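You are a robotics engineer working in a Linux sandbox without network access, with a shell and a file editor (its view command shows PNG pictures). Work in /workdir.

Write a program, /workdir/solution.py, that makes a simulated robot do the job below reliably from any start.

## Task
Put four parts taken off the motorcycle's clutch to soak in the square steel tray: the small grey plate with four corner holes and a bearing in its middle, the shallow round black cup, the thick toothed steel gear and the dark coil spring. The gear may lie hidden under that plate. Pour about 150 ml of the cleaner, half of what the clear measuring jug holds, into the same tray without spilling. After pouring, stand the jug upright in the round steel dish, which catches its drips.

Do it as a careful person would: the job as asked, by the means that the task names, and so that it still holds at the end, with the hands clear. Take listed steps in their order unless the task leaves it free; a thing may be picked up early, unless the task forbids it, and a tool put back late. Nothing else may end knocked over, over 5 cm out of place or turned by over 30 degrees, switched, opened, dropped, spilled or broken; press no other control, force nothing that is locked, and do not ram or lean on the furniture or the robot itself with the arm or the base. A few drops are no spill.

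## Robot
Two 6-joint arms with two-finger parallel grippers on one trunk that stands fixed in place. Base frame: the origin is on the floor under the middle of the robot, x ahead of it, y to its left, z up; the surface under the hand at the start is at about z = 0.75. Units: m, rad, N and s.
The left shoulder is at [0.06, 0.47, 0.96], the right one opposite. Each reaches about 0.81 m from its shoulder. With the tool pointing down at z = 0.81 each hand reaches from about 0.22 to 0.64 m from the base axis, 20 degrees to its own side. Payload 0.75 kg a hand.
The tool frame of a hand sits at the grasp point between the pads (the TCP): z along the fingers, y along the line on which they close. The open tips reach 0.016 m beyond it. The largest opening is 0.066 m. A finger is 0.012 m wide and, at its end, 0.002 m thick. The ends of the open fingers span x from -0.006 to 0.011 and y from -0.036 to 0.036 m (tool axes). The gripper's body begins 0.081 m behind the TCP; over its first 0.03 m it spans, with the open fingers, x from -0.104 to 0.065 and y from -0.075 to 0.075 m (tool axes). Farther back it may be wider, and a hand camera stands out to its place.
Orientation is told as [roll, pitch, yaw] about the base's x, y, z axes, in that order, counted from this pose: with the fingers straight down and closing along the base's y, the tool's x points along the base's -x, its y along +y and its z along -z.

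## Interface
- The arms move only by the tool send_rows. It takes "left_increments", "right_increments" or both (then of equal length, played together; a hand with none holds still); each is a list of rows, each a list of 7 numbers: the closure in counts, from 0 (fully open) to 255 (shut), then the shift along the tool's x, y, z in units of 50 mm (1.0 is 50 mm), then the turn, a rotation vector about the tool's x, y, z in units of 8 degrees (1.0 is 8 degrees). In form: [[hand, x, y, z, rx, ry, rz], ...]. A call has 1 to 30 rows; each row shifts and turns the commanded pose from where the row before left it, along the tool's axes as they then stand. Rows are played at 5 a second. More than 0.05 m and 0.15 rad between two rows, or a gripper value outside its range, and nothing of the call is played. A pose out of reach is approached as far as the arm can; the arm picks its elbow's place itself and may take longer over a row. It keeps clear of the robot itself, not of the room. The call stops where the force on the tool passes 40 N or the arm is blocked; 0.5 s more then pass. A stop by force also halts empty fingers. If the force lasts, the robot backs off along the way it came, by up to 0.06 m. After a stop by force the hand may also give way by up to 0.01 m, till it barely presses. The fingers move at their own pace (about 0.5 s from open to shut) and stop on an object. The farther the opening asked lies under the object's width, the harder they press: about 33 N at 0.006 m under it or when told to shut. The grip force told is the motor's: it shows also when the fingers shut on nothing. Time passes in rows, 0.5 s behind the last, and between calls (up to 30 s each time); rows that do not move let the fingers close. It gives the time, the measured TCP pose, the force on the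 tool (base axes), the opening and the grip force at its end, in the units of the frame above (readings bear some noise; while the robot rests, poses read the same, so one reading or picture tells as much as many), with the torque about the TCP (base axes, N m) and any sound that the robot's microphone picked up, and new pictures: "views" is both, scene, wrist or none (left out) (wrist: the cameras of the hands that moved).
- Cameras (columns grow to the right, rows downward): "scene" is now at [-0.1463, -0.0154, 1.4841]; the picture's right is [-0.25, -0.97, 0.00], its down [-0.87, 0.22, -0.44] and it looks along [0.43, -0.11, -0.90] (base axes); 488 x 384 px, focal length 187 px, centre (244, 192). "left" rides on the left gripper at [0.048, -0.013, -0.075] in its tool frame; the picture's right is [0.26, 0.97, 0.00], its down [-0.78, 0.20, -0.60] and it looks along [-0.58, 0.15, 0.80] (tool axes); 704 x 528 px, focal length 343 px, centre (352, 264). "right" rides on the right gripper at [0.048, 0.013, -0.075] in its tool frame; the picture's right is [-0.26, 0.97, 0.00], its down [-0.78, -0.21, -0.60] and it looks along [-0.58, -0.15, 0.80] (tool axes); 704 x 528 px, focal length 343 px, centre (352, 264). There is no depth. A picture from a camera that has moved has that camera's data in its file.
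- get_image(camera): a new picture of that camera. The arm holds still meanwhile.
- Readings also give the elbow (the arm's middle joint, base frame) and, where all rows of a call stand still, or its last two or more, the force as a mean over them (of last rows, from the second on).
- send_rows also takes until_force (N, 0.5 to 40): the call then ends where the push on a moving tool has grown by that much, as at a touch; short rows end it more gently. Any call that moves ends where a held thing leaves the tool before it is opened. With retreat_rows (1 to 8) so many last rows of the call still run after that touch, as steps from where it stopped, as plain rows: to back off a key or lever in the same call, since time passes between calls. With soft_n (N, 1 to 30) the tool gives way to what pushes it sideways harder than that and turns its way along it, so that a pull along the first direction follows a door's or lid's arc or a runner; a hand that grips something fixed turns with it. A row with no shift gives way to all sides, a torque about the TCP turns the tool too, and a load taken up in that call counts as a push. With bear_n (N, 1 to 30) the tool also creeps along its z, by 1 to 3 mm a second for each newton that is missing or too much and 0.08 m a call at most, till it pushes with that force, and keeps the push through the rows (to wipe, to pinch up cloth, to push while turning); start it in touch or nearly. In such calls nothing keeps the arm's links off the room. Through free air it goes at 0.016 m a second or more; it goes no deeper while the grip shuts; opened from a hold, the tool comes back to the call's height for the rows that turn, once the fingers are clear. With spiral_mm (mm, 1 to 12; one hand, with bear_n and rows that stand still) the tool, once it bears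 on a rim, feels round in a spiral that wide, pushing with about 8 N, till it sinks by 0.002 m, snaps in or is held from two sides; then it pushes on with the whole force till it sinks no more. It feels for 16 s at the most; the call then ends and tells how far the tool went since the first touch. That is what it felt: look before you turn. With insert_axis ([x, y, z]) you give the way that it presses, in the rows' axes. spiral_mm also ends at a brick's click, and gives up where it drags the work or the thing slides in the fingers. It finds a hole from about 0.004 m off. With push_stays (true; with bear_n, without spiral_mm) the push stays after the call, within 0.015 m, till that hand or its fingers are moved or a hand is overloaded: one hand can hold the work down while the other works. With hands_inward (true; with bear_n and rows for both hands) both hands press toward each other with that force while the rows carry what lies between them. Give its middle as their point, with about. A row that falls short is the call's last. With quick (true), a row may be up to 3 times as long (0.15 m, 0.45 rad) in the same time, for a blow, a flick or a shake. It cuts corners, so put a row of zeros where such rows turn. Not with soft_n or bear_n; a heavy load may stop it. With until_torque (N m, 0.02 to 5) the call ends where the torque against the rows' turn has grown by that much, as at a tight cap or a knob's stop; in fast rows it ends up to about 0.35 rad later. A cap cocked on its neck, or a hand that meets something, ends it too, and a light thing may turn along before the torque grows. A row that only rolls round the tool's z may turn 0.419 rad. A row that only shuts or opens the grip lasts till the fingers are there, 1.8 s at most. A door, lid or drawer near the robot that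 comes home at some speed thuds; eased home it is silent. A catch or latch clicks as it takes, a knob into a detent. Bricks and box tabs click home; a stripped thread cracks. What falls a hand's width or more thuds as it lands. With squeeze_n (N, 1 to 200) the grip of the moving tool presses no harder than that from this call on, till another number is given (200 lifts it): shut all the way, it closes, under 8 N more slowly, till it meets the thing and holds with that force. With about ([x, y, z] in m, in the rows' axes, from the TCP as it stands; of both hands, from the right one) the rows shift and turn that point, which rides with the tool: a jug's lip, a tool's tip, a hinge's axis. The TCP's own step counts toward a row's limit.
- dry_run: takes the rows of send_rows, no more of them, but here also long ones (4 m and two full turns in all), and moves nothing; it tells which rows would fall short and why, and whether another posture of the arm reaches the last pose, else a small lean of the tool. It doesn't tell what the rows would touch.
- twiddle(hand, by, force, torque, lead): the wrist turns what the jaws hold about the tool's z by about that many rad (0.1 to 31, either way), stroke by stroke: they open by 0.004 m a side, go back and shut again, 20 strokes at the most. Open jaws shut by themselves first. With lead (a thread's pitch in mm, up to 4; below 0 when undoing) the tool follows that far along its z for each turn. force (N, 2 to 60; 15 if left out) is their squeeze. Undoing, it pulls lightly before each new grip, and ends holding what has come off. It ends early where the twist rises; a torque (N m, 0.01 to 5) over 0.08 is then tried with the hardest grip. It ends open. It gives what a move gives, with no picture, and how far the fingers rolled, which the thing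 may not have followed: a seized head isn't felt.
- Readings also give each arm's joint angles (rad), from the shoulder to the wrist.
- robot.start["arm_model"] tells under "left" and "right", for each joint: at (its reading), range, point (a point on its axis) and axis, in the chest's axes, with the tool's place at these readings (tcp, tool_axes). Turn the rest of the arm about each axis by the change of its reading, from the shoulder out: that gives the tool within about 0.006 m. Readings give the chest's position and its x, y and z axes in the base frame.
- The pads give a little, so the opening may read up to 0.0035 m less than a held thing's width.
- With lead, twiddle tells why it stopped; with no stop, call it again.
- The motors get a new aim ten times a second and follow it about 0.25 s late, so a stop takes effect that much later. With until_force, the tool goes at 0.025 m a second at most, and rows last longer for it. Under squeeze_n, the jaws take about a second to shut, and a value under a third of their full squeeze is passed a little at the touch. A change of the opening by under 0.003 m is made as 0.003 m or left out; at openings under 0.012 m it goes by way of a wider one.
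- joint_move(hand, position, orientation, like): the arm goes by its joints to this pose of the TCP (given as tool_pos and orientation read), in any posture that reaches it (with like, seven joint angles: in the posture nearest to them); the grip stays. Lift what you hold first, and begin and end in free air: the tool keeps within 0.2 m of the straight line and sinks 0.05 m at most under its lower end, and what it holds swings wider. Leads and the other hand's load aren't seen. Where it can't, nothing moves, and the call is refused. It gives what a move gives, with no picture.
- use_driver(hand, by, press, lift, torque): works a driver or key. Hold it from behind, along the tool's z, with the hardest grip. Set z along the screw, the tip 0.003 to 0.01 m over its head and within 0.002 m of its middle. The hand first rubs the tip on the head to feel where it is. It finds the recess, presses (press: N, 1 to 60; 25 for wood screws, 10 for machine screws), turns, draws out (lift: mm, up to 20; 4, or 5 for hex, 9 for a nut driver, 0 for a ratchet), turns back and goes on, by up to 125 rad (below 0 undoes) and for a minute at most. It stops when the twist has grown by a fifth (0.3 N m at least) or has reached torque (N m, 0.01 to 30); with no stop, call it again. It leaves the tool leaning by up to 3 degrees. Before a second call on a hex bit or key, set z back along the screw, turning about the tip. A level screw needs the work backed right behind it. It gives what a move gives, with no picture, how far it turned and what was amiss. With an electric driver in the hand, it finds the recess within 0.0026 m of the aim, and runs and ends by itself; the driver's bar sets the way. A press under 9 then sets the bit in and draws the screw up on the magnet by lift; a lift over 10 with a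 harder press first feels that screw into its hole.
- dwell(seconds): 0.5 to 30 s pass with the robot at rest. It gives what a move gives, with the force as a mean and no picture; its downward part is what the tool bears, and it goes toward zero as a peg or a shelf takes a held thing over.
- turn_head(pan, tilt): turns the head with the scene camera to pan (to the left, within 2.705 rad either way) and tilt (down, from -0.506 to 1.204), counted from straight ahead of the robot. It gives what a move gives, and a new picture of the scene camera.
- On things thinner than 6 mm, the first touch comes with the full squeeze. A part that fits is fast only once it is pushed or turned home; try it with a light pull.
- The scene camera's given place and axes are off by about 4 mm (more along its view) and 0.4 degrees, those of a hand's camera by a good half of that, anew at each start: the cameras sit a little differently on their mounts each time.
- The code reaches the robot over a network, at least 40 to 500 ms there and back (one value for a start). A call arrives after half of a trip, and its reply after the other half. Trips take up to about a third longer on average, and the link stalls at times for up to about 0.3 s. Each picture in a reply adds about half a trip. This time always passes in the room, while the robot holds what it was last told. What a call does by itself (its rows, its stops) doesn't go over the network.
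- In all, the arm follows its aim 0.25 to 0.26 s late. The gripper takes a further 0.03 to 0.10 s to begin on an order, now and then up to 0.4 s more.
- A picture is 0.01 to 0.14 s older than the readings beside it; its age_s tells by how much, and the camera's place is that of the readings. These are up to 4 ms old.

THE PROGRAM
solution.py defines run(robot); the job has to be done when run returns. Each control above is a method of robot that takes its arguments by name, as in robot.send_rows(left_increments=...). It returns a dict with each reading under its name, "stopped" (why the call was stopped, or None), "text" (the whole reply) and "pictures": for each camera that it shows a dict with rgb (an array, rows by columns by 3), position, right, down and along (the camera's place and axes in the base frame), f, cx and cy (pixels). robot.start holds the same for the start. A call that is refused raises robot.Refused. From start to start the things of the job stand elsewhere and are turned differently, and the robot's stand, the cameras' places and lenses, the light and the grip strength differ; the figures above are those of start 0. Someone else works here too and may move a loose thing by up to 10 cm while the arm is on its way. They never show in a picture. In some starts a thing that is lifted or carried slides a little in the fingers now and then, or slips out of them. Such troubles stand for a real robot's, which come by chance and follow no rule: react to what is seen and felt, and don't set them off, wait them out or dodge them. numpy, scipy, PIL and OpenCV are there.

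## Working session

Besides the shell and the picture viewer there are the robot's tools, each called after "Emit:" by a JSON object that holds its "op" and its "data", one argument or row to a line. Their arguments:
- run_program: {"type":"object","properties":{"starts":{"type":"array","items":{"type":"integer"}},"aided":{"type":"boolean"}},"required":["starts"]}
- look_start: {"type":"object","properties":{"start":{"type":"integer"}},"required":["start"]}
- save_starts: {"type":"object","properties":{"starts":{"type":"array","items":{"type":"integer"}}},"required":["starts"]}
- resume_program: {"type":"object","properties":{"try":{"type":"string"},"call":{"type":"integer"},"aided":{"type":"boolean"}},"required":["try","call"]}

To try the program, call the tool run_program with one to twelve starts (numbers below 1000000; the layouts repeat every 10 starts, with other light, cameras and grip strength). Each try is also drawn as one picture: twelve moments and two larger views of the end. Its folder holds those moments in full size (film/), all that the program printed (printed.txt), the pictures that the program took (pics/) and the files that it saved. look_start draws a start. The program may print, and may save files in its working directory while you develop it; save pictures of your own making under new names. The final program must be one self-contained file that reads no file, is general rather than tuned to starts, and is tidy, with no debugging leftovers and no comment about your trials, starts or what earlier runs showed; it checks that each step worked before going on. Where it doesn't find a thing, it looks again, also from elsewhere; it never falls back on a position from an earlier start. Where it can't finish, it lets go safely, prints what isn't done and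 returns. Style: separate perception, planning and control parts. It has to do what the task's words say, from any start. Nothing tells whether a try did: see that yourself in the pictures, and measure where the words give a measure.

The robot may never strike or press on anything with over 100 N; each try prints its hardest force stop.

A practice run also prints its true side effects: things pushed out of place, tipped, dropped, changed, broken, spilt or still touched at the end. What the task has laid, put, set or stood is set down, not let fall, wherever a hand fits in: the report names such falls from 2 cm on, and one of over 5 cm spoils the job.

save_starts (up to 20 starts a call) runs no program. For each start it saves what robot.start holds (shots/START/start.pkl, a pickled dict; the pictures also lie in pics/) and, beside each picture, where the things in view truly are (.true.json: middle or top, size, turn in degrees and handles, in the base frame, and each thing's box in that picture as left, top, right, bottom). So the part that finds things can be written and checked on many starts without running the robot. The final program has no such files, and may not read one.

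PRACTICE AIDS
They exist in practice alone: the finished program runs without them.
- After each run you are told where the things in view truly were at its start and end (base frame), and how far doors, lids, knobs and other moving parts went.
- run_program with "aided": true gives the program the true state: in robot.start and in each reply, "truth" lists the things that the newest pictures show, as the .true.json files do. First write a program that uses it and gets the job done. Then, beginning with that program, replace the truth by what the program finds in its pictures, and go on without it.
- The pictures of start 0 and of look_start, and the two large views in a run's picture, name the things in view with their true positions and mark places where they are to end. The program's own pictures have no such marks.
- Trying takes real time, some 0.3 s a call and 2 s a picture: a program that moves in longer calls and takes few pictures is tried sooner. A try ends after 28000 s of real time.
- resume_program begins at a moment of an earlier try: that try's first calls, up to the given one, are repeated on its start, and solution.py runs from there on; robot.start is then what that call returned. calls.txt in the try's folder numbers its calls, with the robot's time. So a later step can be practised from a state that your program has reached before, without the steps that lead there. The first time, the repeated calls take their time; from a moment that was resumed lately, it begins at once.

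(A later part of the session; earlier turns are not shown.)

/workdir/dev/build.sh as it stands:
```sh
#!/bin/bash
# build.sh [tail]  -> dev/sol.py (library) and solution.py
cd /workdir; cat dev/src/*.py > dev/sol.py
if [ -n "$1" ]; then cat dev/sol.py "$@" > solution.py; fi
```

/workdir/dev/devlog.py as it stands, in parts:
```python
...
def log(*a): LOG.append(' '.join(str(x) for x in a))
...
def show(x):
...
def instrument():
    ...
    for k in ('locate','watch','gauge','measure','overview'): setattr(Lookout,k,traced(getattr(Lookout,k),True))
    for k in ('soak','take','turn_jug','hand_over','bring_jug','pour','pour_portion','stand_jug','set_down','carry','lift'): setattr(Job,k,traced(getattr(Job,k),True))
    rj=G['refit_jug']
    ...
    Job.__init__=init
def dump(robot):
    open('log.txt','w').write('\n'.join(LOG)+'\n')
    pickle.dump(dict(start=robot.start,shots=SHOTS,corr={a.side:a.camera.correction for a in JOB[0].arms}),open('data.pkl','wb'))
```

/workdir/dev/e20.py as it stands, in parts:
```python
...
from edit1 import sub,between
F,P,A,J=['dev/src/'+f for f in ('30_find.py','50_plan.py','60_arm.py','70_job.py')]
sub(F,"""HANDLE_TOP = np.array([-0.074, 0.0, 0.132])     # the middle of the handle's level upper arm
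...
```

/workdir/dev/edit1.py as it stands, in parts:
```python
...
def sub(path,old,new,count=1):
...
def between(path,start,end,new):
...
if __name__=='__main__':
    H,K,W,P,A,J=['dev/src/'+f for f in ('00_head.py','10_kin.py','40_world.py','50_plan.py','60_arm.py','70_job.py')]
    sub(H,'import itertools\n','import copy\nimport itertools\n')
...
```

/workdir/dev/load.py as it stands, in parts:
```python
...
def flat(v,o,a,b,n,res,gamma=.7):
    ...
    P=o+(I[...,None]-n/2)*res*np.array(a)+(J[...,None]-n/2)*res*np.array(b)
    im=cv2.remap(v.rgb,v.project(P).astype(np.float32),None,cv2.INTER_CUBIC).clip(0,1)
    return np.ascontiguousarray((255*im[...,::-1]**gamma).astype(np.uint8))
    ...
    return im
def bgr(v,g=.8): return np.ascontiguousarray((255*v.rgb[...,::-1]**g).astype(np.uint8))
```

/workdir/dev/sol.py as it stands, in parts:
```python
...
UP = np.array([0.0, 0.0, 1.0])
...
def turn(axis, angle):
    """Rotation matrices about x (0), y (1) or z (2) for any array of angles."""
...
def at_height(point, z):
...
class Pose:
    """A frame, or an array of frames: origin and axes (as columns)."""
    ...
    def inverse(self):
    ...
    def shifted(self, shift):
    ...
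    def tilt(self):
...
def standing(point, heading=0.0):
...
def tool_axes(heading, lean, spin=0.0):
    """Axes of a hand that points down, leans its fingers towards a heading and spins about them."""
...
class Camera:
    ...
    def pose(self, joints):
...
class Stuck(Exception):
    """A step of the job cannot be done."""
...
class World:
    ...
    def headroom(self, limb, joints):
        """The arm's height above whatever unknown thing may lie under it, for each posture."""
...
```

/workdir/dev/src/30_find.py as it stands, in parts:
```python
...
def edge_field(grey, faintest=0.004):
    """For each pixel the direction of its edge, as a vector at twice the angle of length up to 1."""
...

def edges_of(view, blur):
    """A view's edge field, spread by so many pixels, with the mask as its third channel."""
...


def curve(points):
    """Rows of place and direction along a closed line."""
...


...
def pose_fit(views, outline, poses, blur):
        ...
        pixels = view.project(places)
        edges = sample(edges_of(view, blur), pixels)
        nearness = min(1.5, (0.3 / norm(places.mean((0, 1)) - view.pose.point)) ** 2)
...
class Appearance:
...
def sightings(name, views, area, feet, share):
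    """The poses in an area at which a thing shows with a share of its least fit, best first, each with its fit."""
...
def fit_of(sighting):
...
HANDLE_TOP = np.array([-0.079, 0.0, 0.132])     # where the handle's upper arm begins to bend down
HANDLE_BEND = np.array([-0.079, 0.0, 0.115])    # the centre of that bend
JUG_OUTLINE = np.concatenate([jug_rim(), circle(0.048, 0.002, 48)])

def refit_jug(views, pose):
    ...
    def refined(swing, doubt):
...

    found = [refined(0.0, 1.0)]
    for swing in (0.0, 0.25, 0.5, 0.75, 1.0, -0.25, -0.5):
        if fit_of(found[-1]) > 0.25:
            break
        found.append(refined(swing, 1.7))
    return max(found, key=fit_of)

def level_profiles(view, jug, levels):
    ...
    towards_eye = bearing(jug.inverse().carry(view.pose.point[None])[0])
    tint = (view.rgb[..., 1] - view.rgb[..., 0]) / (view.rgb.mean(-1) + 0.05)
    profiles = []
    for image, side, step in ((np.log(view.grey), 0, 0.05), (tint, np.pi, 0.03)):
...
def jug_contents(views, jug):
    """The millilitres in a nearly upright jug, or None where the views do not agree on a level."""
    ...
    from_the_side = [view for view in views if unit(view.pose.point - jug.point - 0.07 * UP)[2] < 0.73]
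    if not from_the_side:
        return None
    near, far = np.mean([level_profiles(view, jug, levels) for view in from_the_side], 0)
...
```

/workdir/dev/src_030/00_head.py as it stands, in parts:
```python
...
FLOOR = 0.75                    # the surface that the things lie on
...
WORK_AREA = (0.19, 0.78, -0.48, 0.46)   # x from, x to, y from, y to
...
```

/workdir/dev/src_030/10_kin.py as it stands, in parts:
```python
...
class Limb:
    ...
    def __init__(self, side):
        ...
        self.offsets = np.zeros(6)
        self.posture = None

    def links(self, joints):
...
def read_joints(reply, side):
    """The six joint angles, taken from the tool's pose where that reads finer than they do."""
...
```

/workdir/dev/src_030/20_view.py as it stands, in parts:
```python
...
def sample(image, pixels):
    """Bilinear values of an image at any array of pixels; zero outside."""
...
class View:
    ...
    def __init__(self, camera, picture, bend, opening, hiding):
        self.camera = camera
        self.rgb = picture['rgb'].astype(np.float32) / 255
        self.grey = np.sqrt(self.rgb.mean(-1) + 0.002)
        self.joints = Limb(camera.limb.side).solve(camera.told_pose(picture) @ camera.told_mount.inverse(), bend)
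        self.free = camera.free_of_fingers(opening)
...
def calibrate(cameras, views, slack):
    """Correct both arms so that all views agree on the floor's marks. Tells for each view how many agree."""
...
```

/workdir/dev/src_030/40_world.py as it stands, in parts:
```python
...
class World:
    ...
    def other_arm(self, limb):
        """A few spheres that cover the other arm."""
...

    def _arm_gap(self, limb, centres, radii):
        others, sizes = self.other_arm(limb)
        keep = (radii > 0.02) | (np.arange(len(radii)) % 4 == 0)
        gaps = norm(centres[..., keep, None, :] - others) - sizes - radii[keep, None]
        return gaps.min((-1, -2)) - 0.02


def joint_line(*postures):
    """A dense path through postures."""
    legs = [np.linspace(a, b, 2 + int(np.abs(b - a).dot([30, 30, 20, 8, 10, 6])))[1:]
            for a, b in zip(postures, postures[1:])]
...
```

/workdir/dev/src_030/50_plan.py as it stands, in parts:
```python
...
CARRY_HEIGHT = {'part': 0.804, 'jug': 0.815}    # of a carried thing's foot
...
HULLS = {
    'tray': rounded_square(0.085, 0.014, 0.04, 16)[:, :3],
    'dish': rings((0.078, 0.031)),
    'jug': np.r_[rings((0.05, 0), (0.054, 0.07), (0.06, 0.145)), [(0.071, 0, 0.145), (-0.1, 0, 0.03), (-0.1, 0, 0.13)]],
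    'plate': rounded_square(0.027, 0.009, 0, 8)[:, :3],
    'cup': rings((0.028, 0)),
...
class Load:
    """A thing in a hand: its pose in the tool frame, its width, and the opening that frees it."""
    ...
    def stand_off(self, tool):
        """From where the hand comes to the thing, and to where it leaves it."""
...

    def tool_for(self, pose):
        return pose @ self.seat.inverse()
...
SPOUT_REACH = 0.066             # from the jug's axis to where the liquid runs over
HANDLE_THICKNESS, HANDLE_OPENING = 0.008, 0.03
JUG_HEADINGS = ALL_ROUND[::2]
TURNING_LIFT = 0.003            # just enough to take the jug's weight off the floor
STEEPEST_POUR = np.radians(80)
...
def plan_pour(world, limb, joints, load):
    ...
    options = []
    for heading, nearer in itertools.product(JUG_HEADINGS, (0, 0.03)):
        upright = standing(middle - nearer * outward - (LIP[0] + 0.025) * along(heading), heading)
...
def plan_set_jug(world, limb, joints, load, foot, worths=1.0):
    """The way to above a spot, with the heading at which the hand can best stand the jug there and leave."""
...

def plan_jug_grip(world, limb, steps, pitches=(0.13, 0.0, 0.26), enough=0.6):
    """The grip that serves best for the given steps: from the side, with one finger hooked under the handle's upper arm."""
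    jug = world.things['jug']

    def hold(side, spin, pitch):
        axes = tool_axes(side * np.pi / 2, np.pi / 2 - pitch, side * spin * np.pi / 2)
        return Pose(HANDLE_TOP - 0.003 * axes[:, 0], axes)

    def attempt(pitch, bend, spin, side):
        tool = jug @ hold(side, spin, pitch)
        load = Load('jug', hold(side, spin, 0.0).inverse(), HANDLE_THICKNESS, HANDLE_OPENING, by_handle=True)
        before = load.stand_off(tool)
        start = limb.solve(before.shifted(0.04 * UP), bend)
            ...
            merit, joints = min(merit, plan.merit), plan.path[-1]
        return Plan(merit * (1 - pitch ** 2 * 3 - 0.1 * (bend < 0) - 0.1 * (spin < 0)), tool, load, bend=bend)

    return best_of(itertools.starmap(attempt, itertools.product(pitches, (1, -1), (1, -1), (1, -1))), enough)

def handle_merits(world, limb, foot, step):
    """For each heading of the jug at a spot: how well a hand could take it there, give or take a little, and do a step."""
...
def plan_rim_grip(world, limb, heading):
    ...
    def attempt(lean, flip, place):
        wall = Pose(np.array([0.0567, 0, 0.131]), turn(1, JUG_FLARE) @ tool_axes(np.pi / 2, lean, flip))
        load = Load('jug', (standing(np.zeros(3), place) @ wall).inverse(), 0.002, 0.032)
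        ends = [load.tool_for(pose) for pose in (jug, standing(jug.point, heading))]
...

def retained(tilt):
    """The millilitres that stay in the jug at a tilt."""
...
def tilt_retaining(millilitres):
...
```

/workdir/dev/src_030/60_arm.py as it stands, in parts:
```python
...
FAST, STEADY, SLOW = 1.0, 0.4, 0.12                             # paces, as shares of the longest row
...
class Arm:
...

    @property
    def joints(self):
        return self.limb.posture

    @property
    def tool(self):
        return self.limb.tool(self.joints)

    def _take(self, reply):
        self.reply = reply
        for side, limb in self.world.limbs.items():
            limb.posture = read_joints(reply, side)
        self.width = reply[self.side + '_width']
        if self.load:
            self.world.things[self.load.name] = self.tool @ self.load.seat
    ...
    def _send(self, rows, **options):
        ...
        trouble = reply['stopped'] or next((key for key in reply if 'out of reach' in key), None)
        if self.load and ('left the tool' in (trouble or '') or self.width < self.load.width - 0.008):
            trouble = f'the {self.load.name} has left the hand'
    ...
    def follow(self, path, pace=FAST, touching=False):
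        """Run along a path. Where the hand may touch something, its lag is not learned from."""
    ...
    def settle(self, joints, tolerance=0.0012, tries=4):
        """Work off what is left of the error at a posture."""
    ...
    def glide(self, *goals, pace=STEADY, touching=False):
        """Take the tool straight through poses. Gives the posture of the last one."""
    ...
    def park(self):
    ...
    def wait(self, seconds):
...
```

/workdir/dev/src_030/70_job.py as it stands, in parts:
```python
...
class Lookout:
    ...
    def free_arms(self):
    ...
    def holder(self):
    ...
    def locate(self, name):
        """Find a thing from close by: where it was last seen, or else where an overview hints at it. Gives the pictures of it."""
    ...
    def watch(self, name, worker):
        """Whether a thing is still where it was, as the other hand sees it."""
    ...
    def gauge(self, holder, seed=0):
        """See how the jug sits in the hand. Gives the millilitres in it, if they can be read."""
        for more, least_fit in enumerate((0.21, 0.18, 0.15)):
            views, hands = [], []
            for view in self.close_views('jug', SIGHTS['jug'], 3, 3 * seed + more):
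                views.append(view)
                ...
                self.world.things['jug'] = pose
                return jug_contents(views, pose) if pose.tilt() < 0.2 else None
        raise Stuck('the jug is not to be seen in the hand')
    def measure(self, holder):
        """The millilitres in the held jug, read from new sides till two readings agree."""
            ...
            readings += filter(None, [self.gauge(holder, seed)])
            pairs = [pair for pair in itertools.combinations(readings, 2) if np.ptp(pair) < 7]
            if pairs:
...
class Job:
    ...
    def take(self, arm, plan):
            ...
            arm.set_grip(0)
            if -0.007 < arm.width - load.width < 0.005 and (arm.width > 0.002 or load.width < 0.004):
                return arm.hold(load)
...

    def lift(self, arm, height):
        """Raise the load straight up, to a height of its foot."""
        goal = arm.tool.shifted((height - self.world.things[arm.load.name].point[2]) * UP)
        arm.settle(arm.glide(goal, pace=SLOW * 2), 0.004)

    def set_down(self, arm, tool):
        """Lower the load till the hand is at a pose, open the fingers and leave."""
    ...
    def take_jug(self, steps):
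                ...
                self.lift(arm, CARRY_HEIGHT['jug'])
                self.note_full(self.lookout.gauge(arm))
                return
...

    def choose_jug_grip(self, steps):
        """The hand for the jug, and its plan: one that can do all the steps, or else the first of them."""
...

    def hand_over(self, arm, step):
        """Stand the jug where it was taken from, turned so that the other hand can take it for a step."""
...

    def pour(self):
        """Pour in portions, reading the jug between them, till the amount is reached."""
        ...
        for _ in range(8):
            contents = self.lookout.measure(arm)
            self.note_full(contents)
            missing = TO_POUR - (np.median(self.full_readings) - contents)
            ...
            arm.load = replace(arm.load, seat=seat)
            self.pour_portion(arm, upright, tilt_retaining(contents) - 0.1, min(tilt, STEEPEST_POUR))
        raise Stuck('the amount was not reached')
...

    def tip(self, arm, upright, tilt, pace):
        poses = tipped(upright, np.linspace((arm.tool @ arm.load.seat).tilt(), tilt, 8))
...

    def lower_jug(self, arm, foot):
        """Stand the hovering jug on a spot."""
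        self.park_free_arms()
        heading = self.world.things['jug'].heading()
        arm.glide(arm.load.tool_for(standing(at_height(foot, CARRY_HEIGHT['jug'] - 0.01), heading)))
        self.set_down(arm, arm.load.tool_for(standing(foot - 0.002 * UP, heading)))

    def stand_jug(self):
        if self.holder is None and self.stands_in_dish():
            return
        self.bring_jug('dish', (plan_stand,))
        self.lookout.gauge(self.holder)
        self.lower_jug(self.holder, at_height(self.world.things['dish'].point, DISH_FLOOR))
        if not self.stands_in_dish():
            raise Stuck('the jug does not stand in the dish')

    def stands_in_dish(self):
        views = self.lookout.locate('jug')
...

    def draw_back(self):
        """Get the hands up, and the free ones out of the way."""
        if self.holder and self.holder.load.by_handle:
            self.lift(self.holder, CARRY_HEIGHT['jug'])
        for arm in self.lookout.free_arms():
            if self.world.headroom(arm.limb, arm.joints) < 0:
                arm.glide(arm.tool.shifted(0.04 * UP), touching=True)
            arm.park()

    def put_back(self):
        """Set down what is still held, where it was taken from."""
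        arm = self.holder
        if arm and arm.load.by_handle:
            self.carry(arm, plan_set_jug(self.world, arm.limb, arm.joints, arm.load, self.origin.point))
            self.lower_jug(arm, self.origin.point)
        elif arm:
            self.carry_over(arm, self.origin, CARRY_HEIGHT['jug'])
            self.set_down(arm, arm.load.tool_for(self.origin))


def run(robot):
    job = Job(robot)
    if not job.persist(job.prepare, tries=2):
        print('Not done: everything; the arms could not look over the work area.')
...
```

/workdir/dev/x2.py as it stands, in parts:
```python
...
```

```bash
cd /workdir; cat > dev/e21.py <<'E'
import sys;sys.path.insert(0,'dev')
from edit1 import sub,between
F,P,A,J=['dev/src/'+f for f in ('30_find.py','50_plan.py','60_arm.py','70_job.py')]
between(F,"    found = [refined(0.0, 1.0)]","    return max(found, key=fit_of)",'''    found = [refined(0.0, 1.0)]
    if fit_of(found[0]) < 0.26:
        found += [refined(swing, 1.7) for swing in np.arange(-0.4, 1.3, 0.2)]
''')
sub(P,"HANDLE_THICKNESS, HANDLE_OPENING = 0.008, 0.03\n","HANDLE_THICKNESS, HANDLE_OPENING = 0.0095, 0.03\nHANDLE_SPOT = np.array([0.003, 0.0, -0.011])    # in the tool frame: so deep that the finger fills the handle's bend\n")
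between(P,"def plan_jug_grip(","        before = load.stand_off(tool)",'''def plan_jug_grip(world, limb, steps, pitches=(0.13, 0.0, 0.26), enough=0.6):
    """The grip that serves best for the given steps: from the side, with one finger hooked under the handle's upper arm."""
    jug = world.things['jug']

    def hold(side, pitch, roll):
        axes = turn(1, -roll) @ tool_axes(side * np.pi / 2, np.pi / 2 - pitch, side * np.pi / 2)
        return Pose(HANDLE_TOP - axes @ HANDLE_SPOT, axes)

    def attempt(pitch, bend, side):
        tool = jug @ hold(side, pitch, 0.14)
        load = Load('jug', hold(side, pitch / 2, 0.2).inverse(), HANDLE_THICKNESS, HANDLE_OPENING, by_handle=True)
''')
sub(P," - 0.1 * (bend < 0) - 0.1 * (spin < 0))"," - 0.1 * (bend < 0))")
sub(P,"itertools.product(pitches, (1, -1), (1, -1), (1, -1))","itertools.product(pitches, (1, -1), (1, -1))")
sub(P,".inverse(), 0.002, 0.032)",".inverse(), 0.004, 0.032)")
sub(P,'''    def tool_for(self, pose):''','''    @property
    def least_width(self):
        """Fingers that close further than this are empty."""
        return max(self.width - 0.0075, 0.002)

    def tool_for(self, pose):''')
sub(P,'''def retained(tilt):''','''def swung(seat):
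    """Whether the jug has slid so far round its handle's bend that it needs a new grip."""
    return abs(seat.axes[0, 2]) > 0.48


def retained(tilt):''')
sub(A,"if self.load and ('left the tool' in (trouble or '') or self.width < self.load.width - 0.008):","if self.load and self.width < self.load.least_width:")
sub(J,"if -0.007 < arm.width - load.width < 0.005 and (arm.width > 0.002 or load.width < 0.004):","if load.least_width < arm.width < load.width + 0.006:")
E
python dev/e21.py; dev/build.sh; cat dev/w3.py; echo ----; cat dev/w4.py; cat dev/x11.py
```

```text
exec(open('dev/load.py').read())
LAY=pickle.load(open('dev/layouts.pkl','rb'))
def world(i):
    W=World()
    for h in SHOULDER: W.limbs[h].posture=PARKED[1]
    W.things={k:Pose(*LAY[i][k]) for k in ('jug','tray','dish')};return W
def chain(W,l,plan,steps):
    q=l.solve(plan.tool.shifted(.065*UP),plan.bend);o=[]
    for s in steps:
        p=s(W,l,q,plan.load)
        if p.merit<=0: o.append('none');break
        q=p.path[-1];g=p.tool@p.load.seat
        m=l.moment(l.solve(p.load.tool_for(tipped(g,np.linspace(0,1.25,6))),plan.bend),.43,p.load.seat.carry(.045*UP[None])[0]).max() if s is plan_pour else 0
        o.append('%.2f y%.0f off%.0f M%.2f wrist%s'%(p.merit,np.degrees(g.heading()),1e3*norm((g.carry((LIP+[.025,0,0])[None])[0]-W.things['tray'].point)[:2]) if m else 0,m,l.links(q)[1].round(2)))
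    return o
if __name__=='__main__':
  for i in map(int,sys.argv[1:]):
    W=world(i)
    for h,steps in (('right',(plan_pour,plan_stand)),('left',(plan_pour,plan_stand)),('left',(plan_pour,))):
        t=time.time();p=plan_jug_grip(W,W.limbs[h],steps);t=time.time()-t
        print(i,h,len(steps),'%.0fs'%t,show(p),*((p.bend,'jugx%.2f'%p.load.seat.point[0],chain(W,W.limbs[h],p,steps)) if p.merit>0 else ()))
        if p.merit>.25: break
----
exec(open('dev/w3.py').read().split("if __name__")[0])
for i in map(int,sys.argv[1:]):
    W=world(i);jug=W.things['jug'];L,R=W.limbs['left'],W.limbs['right'];t=time.time()
    ms=[handle_merits(W,l,jug.point,plan_pour) for l in (L,R)];print(i,'pour L',ms[0][::2].round(2),'R',ms[1][::2].round(2),'%.0fs'%(time.time()-t))
    m=np.max(ms,0)*(1-.15*np.abs(wrap(JUG_HEADINGS-jug.heading())));h=JUG_HEADINGS[np.argmax(m)];t=time.time()
    print(' turn to',np.degrees(h).round(),[show(plan_rim_grip(W,l,h)) for l in (L,R)],'%.0fs'%(time.time()-t))
    if i!=5: W.things['jug']=standing(jug.point,h)
    p=plan_jug_grip(W,L,(plan_pour,));print(' grip',show(p),p.bend,chain(W,L,p,(plan_pour,)))
    q=plan_pour(W,L,L.solve(p.tool.shifted(.065*UP),p.bend),p.load).path[-1];L.posture=q;t=time.time()
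    w=handle_merits(W,R,jug.point,plan_stand);print(' stand R',w[::2].round(2),'%.0fs'%(time.time()-t));t=time.time()
    s=plan_set_jug(W,L,q,p.load,jug.point,.02+w);print(' set',show(s),ps(s.tool@s.load.seat) if s.load else '','%.0fs'%(time.time()-t))
    L.posture=PARKED[1];W.things['jug']=standing(jug.point,(s.tool@s.load.seat).heading());p=plan_jug_grip(W,R,(plan_stand,));print(' regrip',show(p),p.bend,chain(W,R,p,(plan_stand,)))
# dev: falsify beliefs to exercise the recovery paths
_run=run
def run(robot):
    robot=Spy(robot);SPY.append(robot);instrument()
    once=set();mode=int(abs(robot.start['left_tool_pos'][0])*1e4)%2
    def first(k):
        if k in once: return False
        once.add(k);log('   FAKE',k);print('FAKE',k);return True
    def shift(job,name,d):
        job.world.put(name,job.world.things[name].shifted(np.array([*d,0.])))
    cp=Job.choose_pick
    def choose_pick(s,name,views):
        if name=='spring' and first('spring'): shift(s,name,(-.05,.03))
        if name=='cup' and first('cup'): shift(s,name,(-.06,-.05))
        return cp(s,name,views)
    Job.choose_pick=choose_pick
    pp=Job.place_part
    def place_part(s,arm):
        if arm.load.name=='gear' and first('tray/gear'): shift(s,'tray',(.05,.05))
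        return pp(s,arm)
    Job.place_part=place_part
    tk=Job.take
    def take(s,arm,plan):
        if plan.load.by_handle and first('jug'):
            d=-.06*plan.tool.axes[:2,2];shift(s,'jug',d);plan=replace(plan,tool=plan.tool.shifted(np.array([*d,0.])))
        return tk(s,arm,plan)
    Job.take=take
    po=Job.pour_portion
    def pour_portion(s,*a):
        if s.pouring_begun and first('tray/pour'): shift(s,'tray',(.0,.05))
        return po(s,*a)
    Job.pour_portion=pour_portion
    sj=Job.stand_jug
    def stand_jug(s):
        if first('dish'): shift(s,'dish',(-.03,-.06))
        if s.holder and first('put_back'): s.put_back()
        return sj(s)
    stand_jug.__name__='stand_jug'
    Job.stand_jug=stand_jug
    bj=Job.bring_jug
    lf=Job.lift
    def lift(s,arm,h):
        lf(s,arm,h)
        if 'put_back' in once and first('dish2'): shift(s,'dish',(-.03,-.06))
    Job.lift=lift
    try: _run(robot)
    except Exception: print(traceback.format_exc()[-700:])
    finally: dump(robot)
```

```bash
cd /workdir; cat > dev/e22.py <<'E'
import sys;sys.path.insert(0,'dev')
from edit1 import sub,between
K,F,P,A,J=['dev/src/'+f for f in ('10_kin.py','30_find.py','50_plan.py','60_arm.py','70_job.py')]
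sub(K,"        self.posture = None\n","        self.posture, self.opening = None, None\n")
sub(A,"""            limb.posture = read_joints(reply, side)
        self.width = reply[self.side + '_width']
""","""            limb.posture, limb.opening = read_joints(reply, side), reply[side + '_width']
""")
sub(A,"""    def _take(self, reply):""","""    @property
    def width(self):
        return self.limb.opening

    def _take(self, reply):""")
sub(J,"for more, least_fit in enumerate((0.21, 0.18, 0.15)):","for more, least_fit in enumerate((0.24, 0.22, 0.2, 0.18)):")
sub(J,"3, 3 * seed + more)","3, 4 * seed + more)")
sub(J,"return jug_contents(views, pose) if pose.tilt() < 0.2 else None","return jug_contents(views, pose)")
sub(F,"    if not from_the_side:\n","    if not from_the_side or jug.tilt() > ASKEW:\n")
sub(F,"JUG_OUTLINE =","ASKEW = 0.2                                     # the tilt from which the level cannot be read\nJUG_OUTLINE =")
sub(J,"""            pairs = [pair for""","""            if self.world.things['jug'].tilt() > ASKEW:
                raise Stuck('the jug hangs askew')
            pairs = [pair for""")
between(J,"    def lift(self, arm, height):","    def set_down",'''    def lift(self, arm, height):
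        """Raise the load straight up, till its lowest point is at a height."""
        lowest = self.world.things[arm.load.name].carry(HULLS[arm.load.name])[:, 2].min()
        arm.settle(arm.glide(arm.tool.shifted((height - lowest) * UP), pace=SLOW * 2), 0.004)

''')
sub(J,"self.note_full(self.lookout.gauge(arm))","self.note_full(self.steady(arm))")
sub(J,"    def choose_jug_grip(self, steps):",'''    def steady(self, arm):
        """See how the jug sits in the hand, and right it if it leans far. Gives the millilitres in it, if they can be read."""
        contents = self.lookout.gauge(arm)
        for _ in range(3):
            jug = self.world.things['jug']
            if jug.tilt() < 1.7 * ASKEW:
                return contents
            self.park_free_arms()
            self.lift(arm, CARRY_HEIGHT['jug'] - 0.01)
            righted = arm.load.tool_for(standing(CARRY_HEIGHT['jug'] * UP, jug.heading()))
            arm.glide(Pose(at_height(arm.tool.point, righted.point[2]), righted.axes))
            contents = self.lookout.gauge(arm)
        raise Stuck('the jug cannot be held upright')

    def choose_jug_grip(self, steps):''')
between(J,"    def hand_over(self","    def pour(self)",'''    def return_jug(self, arm, worths=1.0):
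        """Stand the jug where it was taken from, at the best of its headings."""
        self.park_free_arms()
        self.carry(arm, plan_set_jug(self.world, arm.limb, arm.joints, arm.load, self.origin.point, worths))
        self.lower_jug(arm, self.origin.point)

    def bring_jug(self, place, steps):
        """Carry the jug to the tray or the dish for the first of some steps. Gives the pose that it is to hover at."""
        for _ in range(5):
            if self.holder is None:
                self.take_jug(steps)
            arm, (other,) = self.holder, self.lookout.free_arms()
            other.park()
            if not arm.load.by_handle or swung(arm.load.seat):
                self.put_back()
                continue
            plan = steps[0](self.world, arm.limb, arm.joints, arm.load)
            if plan.merit <= 0:
                self.return_jug(arm, 0.02 + handle_merits(self.world, other.limb, self.origin.point, steps[0]))
                continue
            self.carry(arm, plan)
            if self.lookout.watch(place, arm):
                return plan.tool @ plan.load.seat
            arm.follow(plan.path[::-1], STEADY)
            self.lookout.locate(place)
            self.steady(arm)
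        raise Stuck(f'the jug cannot be brought to the {place}')

''')
sub(J,"""            contents = self.lookout.measure(arm)
""","""            width, contents = arm.width, self.lookout.measure(arm)
""")
sub(J,"self.pour_portion(arm, upright, tilt_retaining(contents) - 0.1, min(tilt, STEEPEST_POUR))","self.pour_portion(arm, width, upright, tilt_retaining(contents) - 0.1, min(tilt, STEEPEST_POUR))")
between(J,"    def pour_portion(","    def tip(",'''    def pour_portion(self, arm, width, upright, dry_tilt, tilt):
        """See that the tray is there, tip the jug to just short of flowing, tip on slowly, let it run and right it."""
        if not self.lookout.watch('tray', arm):
            raise Stuck('the tray has been moved')
        self.pouring_begun = True
        try:
            for stage, pace in ((dry_tilt / 2, STEADY), (dry_tilt, STEADY), (tilt, SLOW)):
                if arm.width > width + 0.002 or swung(arm.load.seat):
                    raise Stuck('the jug has slid in the fingers')
                self.tip(arm, upright, stage, pace)
            arm.wait(5)
        finally:
            if arm.load:
                self.tip(arm, upright, 0.0, STEADY)

''')
between(J,"    def lower_jug(","    def stands_in_dish",'''    def lower_jug(self, arm, foot):
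        """Stand the hovering jug on a spot."""
        self.steady(arm)
        self.park_free_arms()
        heading = self.world.things['jug'].heading()
        arm.glide(arm.load.tool_for(standing(at_height(foot, CARRY_HEIGHT['jug'] - 0.01), heading)))
        self.set_down(arm, arm.load.tool_for(standing(foot - 0.002 * UP, heading)))

    def stand_jug(self):
        if self.holder is None and self.stands_in_dish():
            return
        self.bring_jug('dish', (plan_stand,))
        self.lower_jug(self.holder, at_height(self.world.things['dish'].point, DISH_FLOOR))
        if not self.stands_in_dish():
            raise Stuck('the jug does not stand in the dish')

''')
between(J,"    def draw_back(self):","def run(robot)",'''    def draw_back(self):
        """Get the hands up and the free ones out of the way, and see to a jug in the hand."""
        with_jug = self.holder and self.holder.load.by_handle
        if with_jug:
            self.lift(self.holder, CARRY_HEIGHT['jug'])
        for arm in self.lookout.free_arms():
            if self.world.headroom(arm.limb, arm.joints) < 0:
                arm.glide(arm.tool.shifted(0.04 * UP), touching=True)
            arm.park()
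        if with_jug:
            self.steady(self.holder)

    def put_back(self):
        """Set down what is still held, where it was taken from."""
        arm = self.holder
        if arm and arm.load.by_handle:
            self.return_jug(arm)
        elif arm:
            self.carry_over(arm, self.origin, CARRY_HEIGHT['jug'])
            self.set_down(arm, arm.load.tool_for(self.origin))


''')
E
python dev/e22.py; sed -i "s/'turn_jug','hand_over'/'turn_jug','return_jug','steady'/" dev/devlog.py; dev/build.sh; timeout 560 python dev/w3.py 0 1 2 3 4 5 6 7 8 9 2>&1 | cut -c1-230
```

```text
0 right 2 7s Plan(0.45 [ 0.4   -0.16   0.881] h1 l1.44) 1 jugx-0.05 ['0.48 y120 off30 M1.12 wrist[ 0.25 -0.1   0.96]', '0.97 y90 off0 M0.00 wrist[ 0.37 -0.29  0.96]']
1 right 2 1s Plan(0.26 [ 0.4   -0.111  0.882] h0 l1.57) 1 jugx-0.05 ['0.26 y120 off30 M1.17 wrist[ 0.27 -0.08  0.95]', '0.90 y100 off0 M0.00 wrist[ 0.38 -0.31  0.95]']
2 right 2 0s Plan(-inf )
2 left 2 1s Plan(-inf )
2 left 1 1s Plan(-inf )
3 right 2 3s Plan(0.38 [ 0.4   -0.16   0.881] h1 l1.44) 1 jugx-0.05 ['0.40 y120 off30 M1.14 wrist[ 0.25 -0.09  0.96]', '0.98 y100 off0 M0.00 wrist[ 0.37 -0.28  0.96]']
4 right 2 1s Plan(0.47 [ 0.35 -0.21  0.88] h2 l1.31) 1 jugx-0.05 ['1.00 y90 off0 M0.97 wrist[ 0.12 -0.12  0.98]', '1.00 y90 off0 M0.00 wrist[ 0.3  -0.3   0.97]']
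5 right 2 0s Plan(-inf )
5 left 2 3s Plan(-inf )
5 left 1 1s Plan(0.76 [0.226 0.055 0.881] h-125 l1.44) -1 jugx-0.05 ['0.90 y80 off0 M0.80 wrist[0.11 0.11 0.96]']
6 right 2 3s Plan(0.18 [ 0.4   -0.161  0.882] h0 l1.57) 1 jugx-0.05 ['0.18 y120 off30 M1.18 wrist[ 0.24 -0.06  0.95]', '0.85 y60 off0 M0.00 wrist[ 0.32 -0.27  0.95]']
6 left 2 0s Plan(-inf )
6 left 1 0s Plan(-inf )
7 right 2 0s Plan(0.80 [ 0.4   -0.16   0.881] h1 l1.44) 1 jugx-0.05 ['0.84 y100 off30 M1.03 wrist[ 0.21 -0.13  0.96]', '0.97 y60 off0 M0.00 wrist[ 0.36 -0.28  0.96]']
8 right 2 3s Plan(0.57 [ 0.35 -0.16  0.88] h2 l1.31) 1 jugx-0.05 ['0.95 y120 off0 M1.05 wrist[ 0.25 -0.14  0.98]', '0.98 y100 off0 M0.00 wrist[ 0.35 -0.29  0.97]']
9 right 2 1s Plan(0.20 [ 0.35  -0.161  0.882] h0 l1.57) 1 jugx-0.05 ['0.27 y120 off30 M1.16 wrist[ 0.2  -0.06  0.95]', '0.97 y90 off0 M0.00 wrist[ 0.33 -0.32  0.95]']
9 left 2 0s Plan(-inf )
9 left 1 0s Plan(-inf )
```

```bash
cd /workdir; python - <<'E'
import sys;sys.path.insert(0,'dev')
from edit1 import sub
sub('dev/src/50_plan.py',"itertools.product(JUG_HEADINGS, (0, 0.03))","itertools.product(JUG_HEADINGS, (0, 0.025, 0.042))")
E
dev/build.sh; cat > dev/w22.py <<'E'
exec(open('dev/w3.py').read().split("if __name__")[0])
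for i in map(int,sys.argv[1:]):
    W=world(i);l=W.limbs['right']
    for p in (0,.13,.26,.39):
        a=plan_jug_grip(W,l,(),(p,),2);b=plan_jug_grip(W,l,(plan_pour,plan_stand),(p,),2)
        print(i,p,'%.2f'%a.merit,show(b),chain(W,l,b,(plan_pour,plan_stand)) if b.merit>0 else '')
E
timeout 500 python dev/w22.py 1 4 6 9 | cut -c1-200
```

```text
1 0 0.36 Plan(0.36 [ 0.4   -0.111  0.882] h0 l1.57) ['0.36 y120 off42 M1.14 wrist[ 0.27 -0.09  0.95]', '0.98 y100 off0 M0.00 wrist[ 0.38 -0.31  0.95]']
1 0.13 0.95 Plan(0.31 [ 0.4   -0.11   0.881] h1 l1.44) ['0.33 y120 off42 M1.15 wrist[ 0.27 -0.1   0.96]', '0.98 y100 off0 M0.00 wrist[ 0.38 -0.31  0.96]']
1 0.26 0.80 Plan(0.23 [ 0.4  -0.11  0.88] h2 l1.31) ['0.29 y120 off42 M1.15 wrist[ 0.27 -0.1   0.98]', '0.98 y100 off0 M0.00 wrist[ 0.38 -0.31  0.97]']
1 0.39 0.54 Plan(0.14 [ 0.399 -0.11   0.878] h3 l1.18) ['0.25 y130 off42 M1.17 wrist[ 0.32 -0.11  0.99]', '0.86 y100 off0 M0.00 wrist[ 0.38 -0.31  0.98]']
4 0 0.20 Plan(0.20 [ 0.35  -0.211  0.882] h0 l1.57) ['1.00 y90 off0 M0.95 wrist[ 0.12 -0.11  0.95]', '1.00 y90 off0 M0.00 wrist[ 0.3  -0.3   0.95]']
4 0.13 -0.07 Plan(-inf ) 
4 0.26 0.47 Plan(0.47 [ 0.35 -0.21  0.88] h2 l1.31) ['1.00 y90 off0 M0.97 wrist[ 0.12 -0.12  0.98]', '1.00 y90 off0 M0.00 wrist[ 0.3  -0.3   0.97]']
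4 0.39 0.54 Plan(0.54 [ 0.349 -0.21   0.878] h3 l1.18) ['1.00 y90 off0 M0.98 wrist[ 0.12 -0.12  0.99]', '1.00 y90 off0 M0.00 wrist[ 0.3  -0.3   0.98]']
6 0 0.36 Plan(0.28 [ 0.4   -0.161  0.882] h0 l1.57) ['0.28 y120 off42 M1.16 wrist[ 0.23 -0.07  0.95]', '0.95 y60 off0 M0.00 wrist[ 0.32 -0.27  0.95]']
6 0.13 0.95 Plan(0.23 [ 0.4   -0.16   0.881] h1 l1.44) ['0.25 y120 off42 M1.16 wrist[ 0.24 -0.07  0.96]', '0.95 y60 off0 M0.00 wrist[ 0.32 -0.27  0.96]']
6 0.26 0.80 Plan(0.17 [ 0.4  -0.16  0.88] h2 l1.31) ['0.21 y130 off42 M1.18 wrist[ 0.28 -0.08  0.98]', '0.83 y60 off0 M0.00 wrist[ 0.32 -0.28  0.97]']
6 0.39 0.54 Plan(0.10 [ 0.399 -0.16   0.878] h3 l1.18) ['0.18 y130 off42 M1.18 wrist[ 0.29 -0.08  0.99]', '0.85 y60 off0 M0.00 wrist[ 0.32 -0.28  0.98]']
9 0 0.20 Plan(0.20 [ 0.35  -0.161  0.882] h0 l1.57) ['0.37 y120 off42 M1.13 wrist[ 0.2  -0.07  0.95]', '0.97 y90 off0 M0.00 wrist[ 0.33 -0.32  0.95]']
9 0.13 -0.07 Plan(-inf ) 
9 0.26 0.57 Plan(0.25 [ 0.35 -0.16  0.88] h2 l1.31) ['0.31 y130 off42 M1.15 wrist[ 0.25 -0.08  0.98]', '0.97 y90 off0 M0.00 wrist[ 0.33 -0.32  0.97]']
9 0.39 0.54 Plan(0.15 [ 0.349 -0.16   0.878] h3 l1.18) ['0.27 y130 off42 M1.16 wrist[ 0.25 -0.08  0.99]', '0.97 y90 off0 M0.00 wrist[ 0.33 -0.33  0.98]']
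```

```bash
cd /workdir; python - <<'E'
import sys;sys.path.insert(0,'dev')
from edit1 import sub
sub('dev/src/50_plan.py',"itertools.product(JUG_HEADINGS, (0, 0.025, 0.042))","itertools.product(JUG_HEADINGS, (0, 0.032))")
E
grep -n -B22 -A3 'shut 13[0-9]' runs/030_start75/log.txt | cut -c1-150 | head -60; cat runs/030_start75/printed.txt; python dev/w12.py runs/030_start7[012456] 2>&1 | cut -c1-200 | tail -30
```

```text
53-   glide 99 left err [ 1.8 -0.6  0.1] [-0.1 -0.9 -0.2] w0.0543
54-   glide 100 left err [-0.7  0.1  0. ] [ 0.2 -0.1 -0.1] w0.0543
55-   glide 102 left err [ 0.6 -2.1  3. ] [-0.3 -0.7 -0.2] w0.0659
56-> 102 265s locate cup
57-   108 sightings cup V27+3 1.000 = [0.2869 0.2214 0.7528] y0 t0.0 f0.45  
58-> 108 277s soak gear
59-> 108 277s locate gear
60-   114 sightings gear V30+3 1.000 = [0.5879 0.0834 0.7527] y0 t0.0 f0.49; [0.5865 0.0873 0.7586] y0 t0.0 f0.37  
61-   114 plan_pick gear = Plan(0.84 [0.589 0.083 0.775] h-25 l0.38)  
62-   114 plan_place  = Plan(0.41 [0.359 0.203 0.782] h-67 l0.15)  
63-> 114 288s take left Plan(0.84 [0.589 0.083 0.775] h-25 l0.38)
64-   unmoved gear V33+1 f0.47 [-0.4  0.1  0. ]
65-   glide 119 left err [ 3.8 -3.   7.3] [-0.8 -0.8  0.5] w0.0659
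66-   glide 120 left err [ 0.6  0.2 -1.9] [ 0.1 -0.2  0. ] w0.0659
67-> 121 311s soak gear
68-> 121 311s locate gear
69-   127 sightings gear V34+3 1.000 = [0.588  0.0831 0.7517] y0 t0.0 f0.52  
70-   127 plan_pick gear = Plan(0.77 [0.588 0.082 0.774] h-60 l0.42)  
71-   127 plan_place  = Plan(0.17 [0.358 0.21  0.776] h-72 l0.42)  
72-> 127 324s take left Plan(0.77 [0.588 0.082 0.774] h-60 l0.42)
73-   unmoved gear V37+1 f0.45 [-0.3  0.8  0. ]
74-   glide 134 left err [-1.1  1.1 -1.3] [0.3 0.3 0.2] w0.0659
75:   shut 136 left e [ 0.8  0.3 -0.9] w0.0566 F 22.5
76-> 136 344s lift left 0.804
77-   ~seat gear 137 [ 2.  0. 13.] t 1 w0.0566
78-   glide 137 left err [-2.6  3.1 -9.3] [ 0.8  0.7 -0.4] w0.0566
soak gear: the fingers missed the gear
Done.
70 p l.70 e[ 0.2 0.3 -0.3] w307 s[10 3 15 ] | c l.70 e[-1.3 0.9 -2.1] w543 s[ 2 3 12 ] | g l.74 e[-1.6 1.8 -3.6] w570 s[ 9 2 13 ] | s l.10 e[ 1.5 -1. 1.9] w168 s[ 8 2 11 ]
71 p l.50 e[-0.9 0.3 -1.7] w304 s[ 6 -7 16 ] | c l.42 e[-0.5 1.9 -2.7] w542 s[ 1 -7 11 ] | g l.50 e[-0.4 -0.3 -0.2] w569 s[ 2 -7 15 ] | s l.10 e[-0.5 -0.2 0.7] w168 s[ 7 7 10 ]
72 p l.50 e[-1.3 0.8 -0.5] w306 s[15 2 12 ] | c l.46 e[ 1.8 -2.3 3.3] w543 s[11 2 10 ] | g l.50 e[-0.5 -2.4 2. ] w570 s[14 1 9 ] | s l.10 e[-0.8 -0.2 -0.5] w168 s[-3 -2 10 ]
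74 p l.66 e[ 1.2 -2.2 5.2] w294 s[11 -3 15 ] | c l.70 e[-0.7 0. -0.7] w542 s[ 9 -3 11 ] | g l.70 e[ 1.1 -0.6 1.3] w560 s[ 7 -4 11 ] | s l.10 e[-0.6 -0.7 0.5] w168 s[ 8 -2 10 ]
75 p l.42 e[ 0.1 -0.4 1.4] w302 s[ 7 -3 19 ] | c l.34 e[-1.4 -0.4 -2.4] w543 s[ 2 -2 13 ] | g l.42 e[-1.1 1.1 -1.3] w566 s[ 2 0 13 ] | s l.10 e[ 0.5 -0.5 1.4] w169 s[6 3 9 ]
76 p l.70 e[-2. 0.9 -1.4] w307 s[10 -1 14 ] | c l.70 e[-0.9 0.9 -4.4] w542 s[ 4 -1 15 ] | g l.74 e[-0.4 0.9 -1.4] w571 s[ 6 -1 12 ] | s l.10 e[0.4 0.2 0.1] w168 s[ 4 -1 9 ]
```

```bash
cd /workdir; python - <<'E'
import sys;sys.path.insert(0,'dev')
from edit1 import sub,between
H,V,F,W='dev/src/00_head.py','dev/src/20_view.py','dev/src/30_find.py','dev/src/40_world.py'
between(W,"    def _arm_gap(","def joint_line",'''    def _arm_gap(self, limb, centres, radii):
        keep = (radii > 0.02) | (np.arange(len(radii)) % 4 == 0)
        centres, gaps = centres[..., keep, :], np.inf
        squares = (centres ** 2).sum(-1)
        for other, size in zip(*self.other_arm(limb)):
            gaps = np.minimum(gaps, np.sqrt(np.abs(squares - 2 * centres @ other + other @ other)) - size)
        return (gaps - radii[keep]).min(-1) - 0.02


''')
sub(V,"""        self.rgb = picture['rgb'].astype(np.float32) / 255
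        self.grey = np.sqrt(self.rgb.mean(-1) + 0.002)
""","""        self.rgb = picture['rgb']
        self.grey = np.sqrt(self.rgb.mean(-1, np.float32) / 255 + 0.002)
""")
sub(F,"    tint = (view.rgb[..., 1] - view.rgb[..., 0]) / (view.rgb.mean(-1) + 0.05)\n","    rgb = view.rgb.astype(np.float32) / 255\n    tint = (rgb[..., 1] - rgb[..., 0]) / (rgb.mean(-1) + 0.05)\n")
between(F,"def edges_of(","def curve(",'''def edges_at(view, blur, pixels):
    """A view's edge field, spread by so many pixels, with the mask as its third channel."""
    if blur not in view.cache:
        field = cv2.GaussianBlur(edge_field(view.grey) * view.free[..., None], (0, 0), blur)
        view.cache[blur] = (10000 * np.dstack([field, view.free])).astype(np.int16)
    return sample(view.cache[blur], pixels) / 10000


''')
sub(F,"sample(edges_of(view, blur), pixels)","edges_at(view, blur, pixels)")
sub('dev/load.py',"cv2.remap(v.rgb,","cv2.remap(v.rgb.astype(np.float32)/255,")
sub('dev/load.py',"(255*v.rgb[...,::-1]**g)","(255*(v.rgb[...,::-1]/255)**g)")
sub('dev/devlog.py',"def dump(robot):\n","def dump(robot):\n    import resource;log('maxrss',resource.getrusage(0).ru_maxrss//1024,'cpu',time.process_time())\n")
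E
dev/build.sh; cat > dev/w23.py <<'E'
import resource
def m(t): print(t,resource.getrusage(0).ru_maxrss//1024,'MB %.0fs'%time.process_time())
exec(open('dev/load.py').read());m('import')
V=load('runs/030_start70','overview')[:14];m('load')
cams={v.camera.limb.side:v.camera for v in V}
calibrate(list(cams.values()),V,.09);m('calib')
for k in ('tray','dish','jug','plate','cup','spring'): print(k,show(sightings(k,V,WORK_AREA,(FLOOR+.002,FLOOR+.017) if k in ('plate','cup') else (FLOOR,),.6))[:90]);m(k)
E
timeout 400 python dev/w23.py; timeout 150 python dev/w3.py 0 6 | cut -c1-200
```

```text
import 84 MB 0s
load 232 MB 1s
calib 400 MB 7s
tray [0.3422 0.1696 0.7492] y56 t0.0 f0.59; [0.3538 0.1617 0.7489] y56 t0.0 f0.35; [0.3328 0.15
tray 400 MB 11s
dish [ 0.5603 -0.2172  0.75  ] y0 t0.0 f0.48; [0.3442 0.1584 0.7568] y0 t0.0 f0.20
dish 400 MB 13s
jug [ 0.3879 -0.087   0.7494] y90 t0.0 f0.49; [ 0.4979 -0.1249  0.7481] y120 t0.0 f0.15
jug 400 MB 16s
plate [0.6305 0.0639 0.7676] y23 t0.0 f0.31; [0.6409 0.0657 0.7577] y27 t0.0 f0.20
plate 400 MB 25s
cup [0.5831 0.0419 0.7523] y0 t0.0 f0.36; [ 0.7055 -0.0341  0.7643] y0 t0.0 f0.19
cup 400 MB 31s
spring [0.571 0.198 0.75 ] y0 t0.0 f0.79
spring 432 MB 34s
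0 right 2 4s Plan(0.47 [ 0.4   -0.16   0.881] h1 l1.44) 1 jugx-0.05 ['0.49 y120 off32 M1.12 wrist[ 0.25 -0.1   0.96]', '0.97 y90 off0 M0.00 wrist[ 0.37 -0.29  0.96]']
6 right 2 1s Plan(0.19 [ 0.4   -0.161  0.882] h0 l1.57) 1 jugx-0.05 ['0.19 y120 off32 M1.18 wrist[ 0.24 -0.06  0.95]', '0.88 y60 off0 M0.00 wrist[ 0.32 -0.27  0.95]']
6 left 2 0s Plan(-inf )
6 left 1 0s Plan(-inf )
```

```bash
cd /workdir; rm -rf runs/00* runs/01[2-9]*/pics runs/02[0-6]*/pics 2>/dev/null; dev/build.sh dev/devlog.py dev/x2.py
```

```text
(no output)
```

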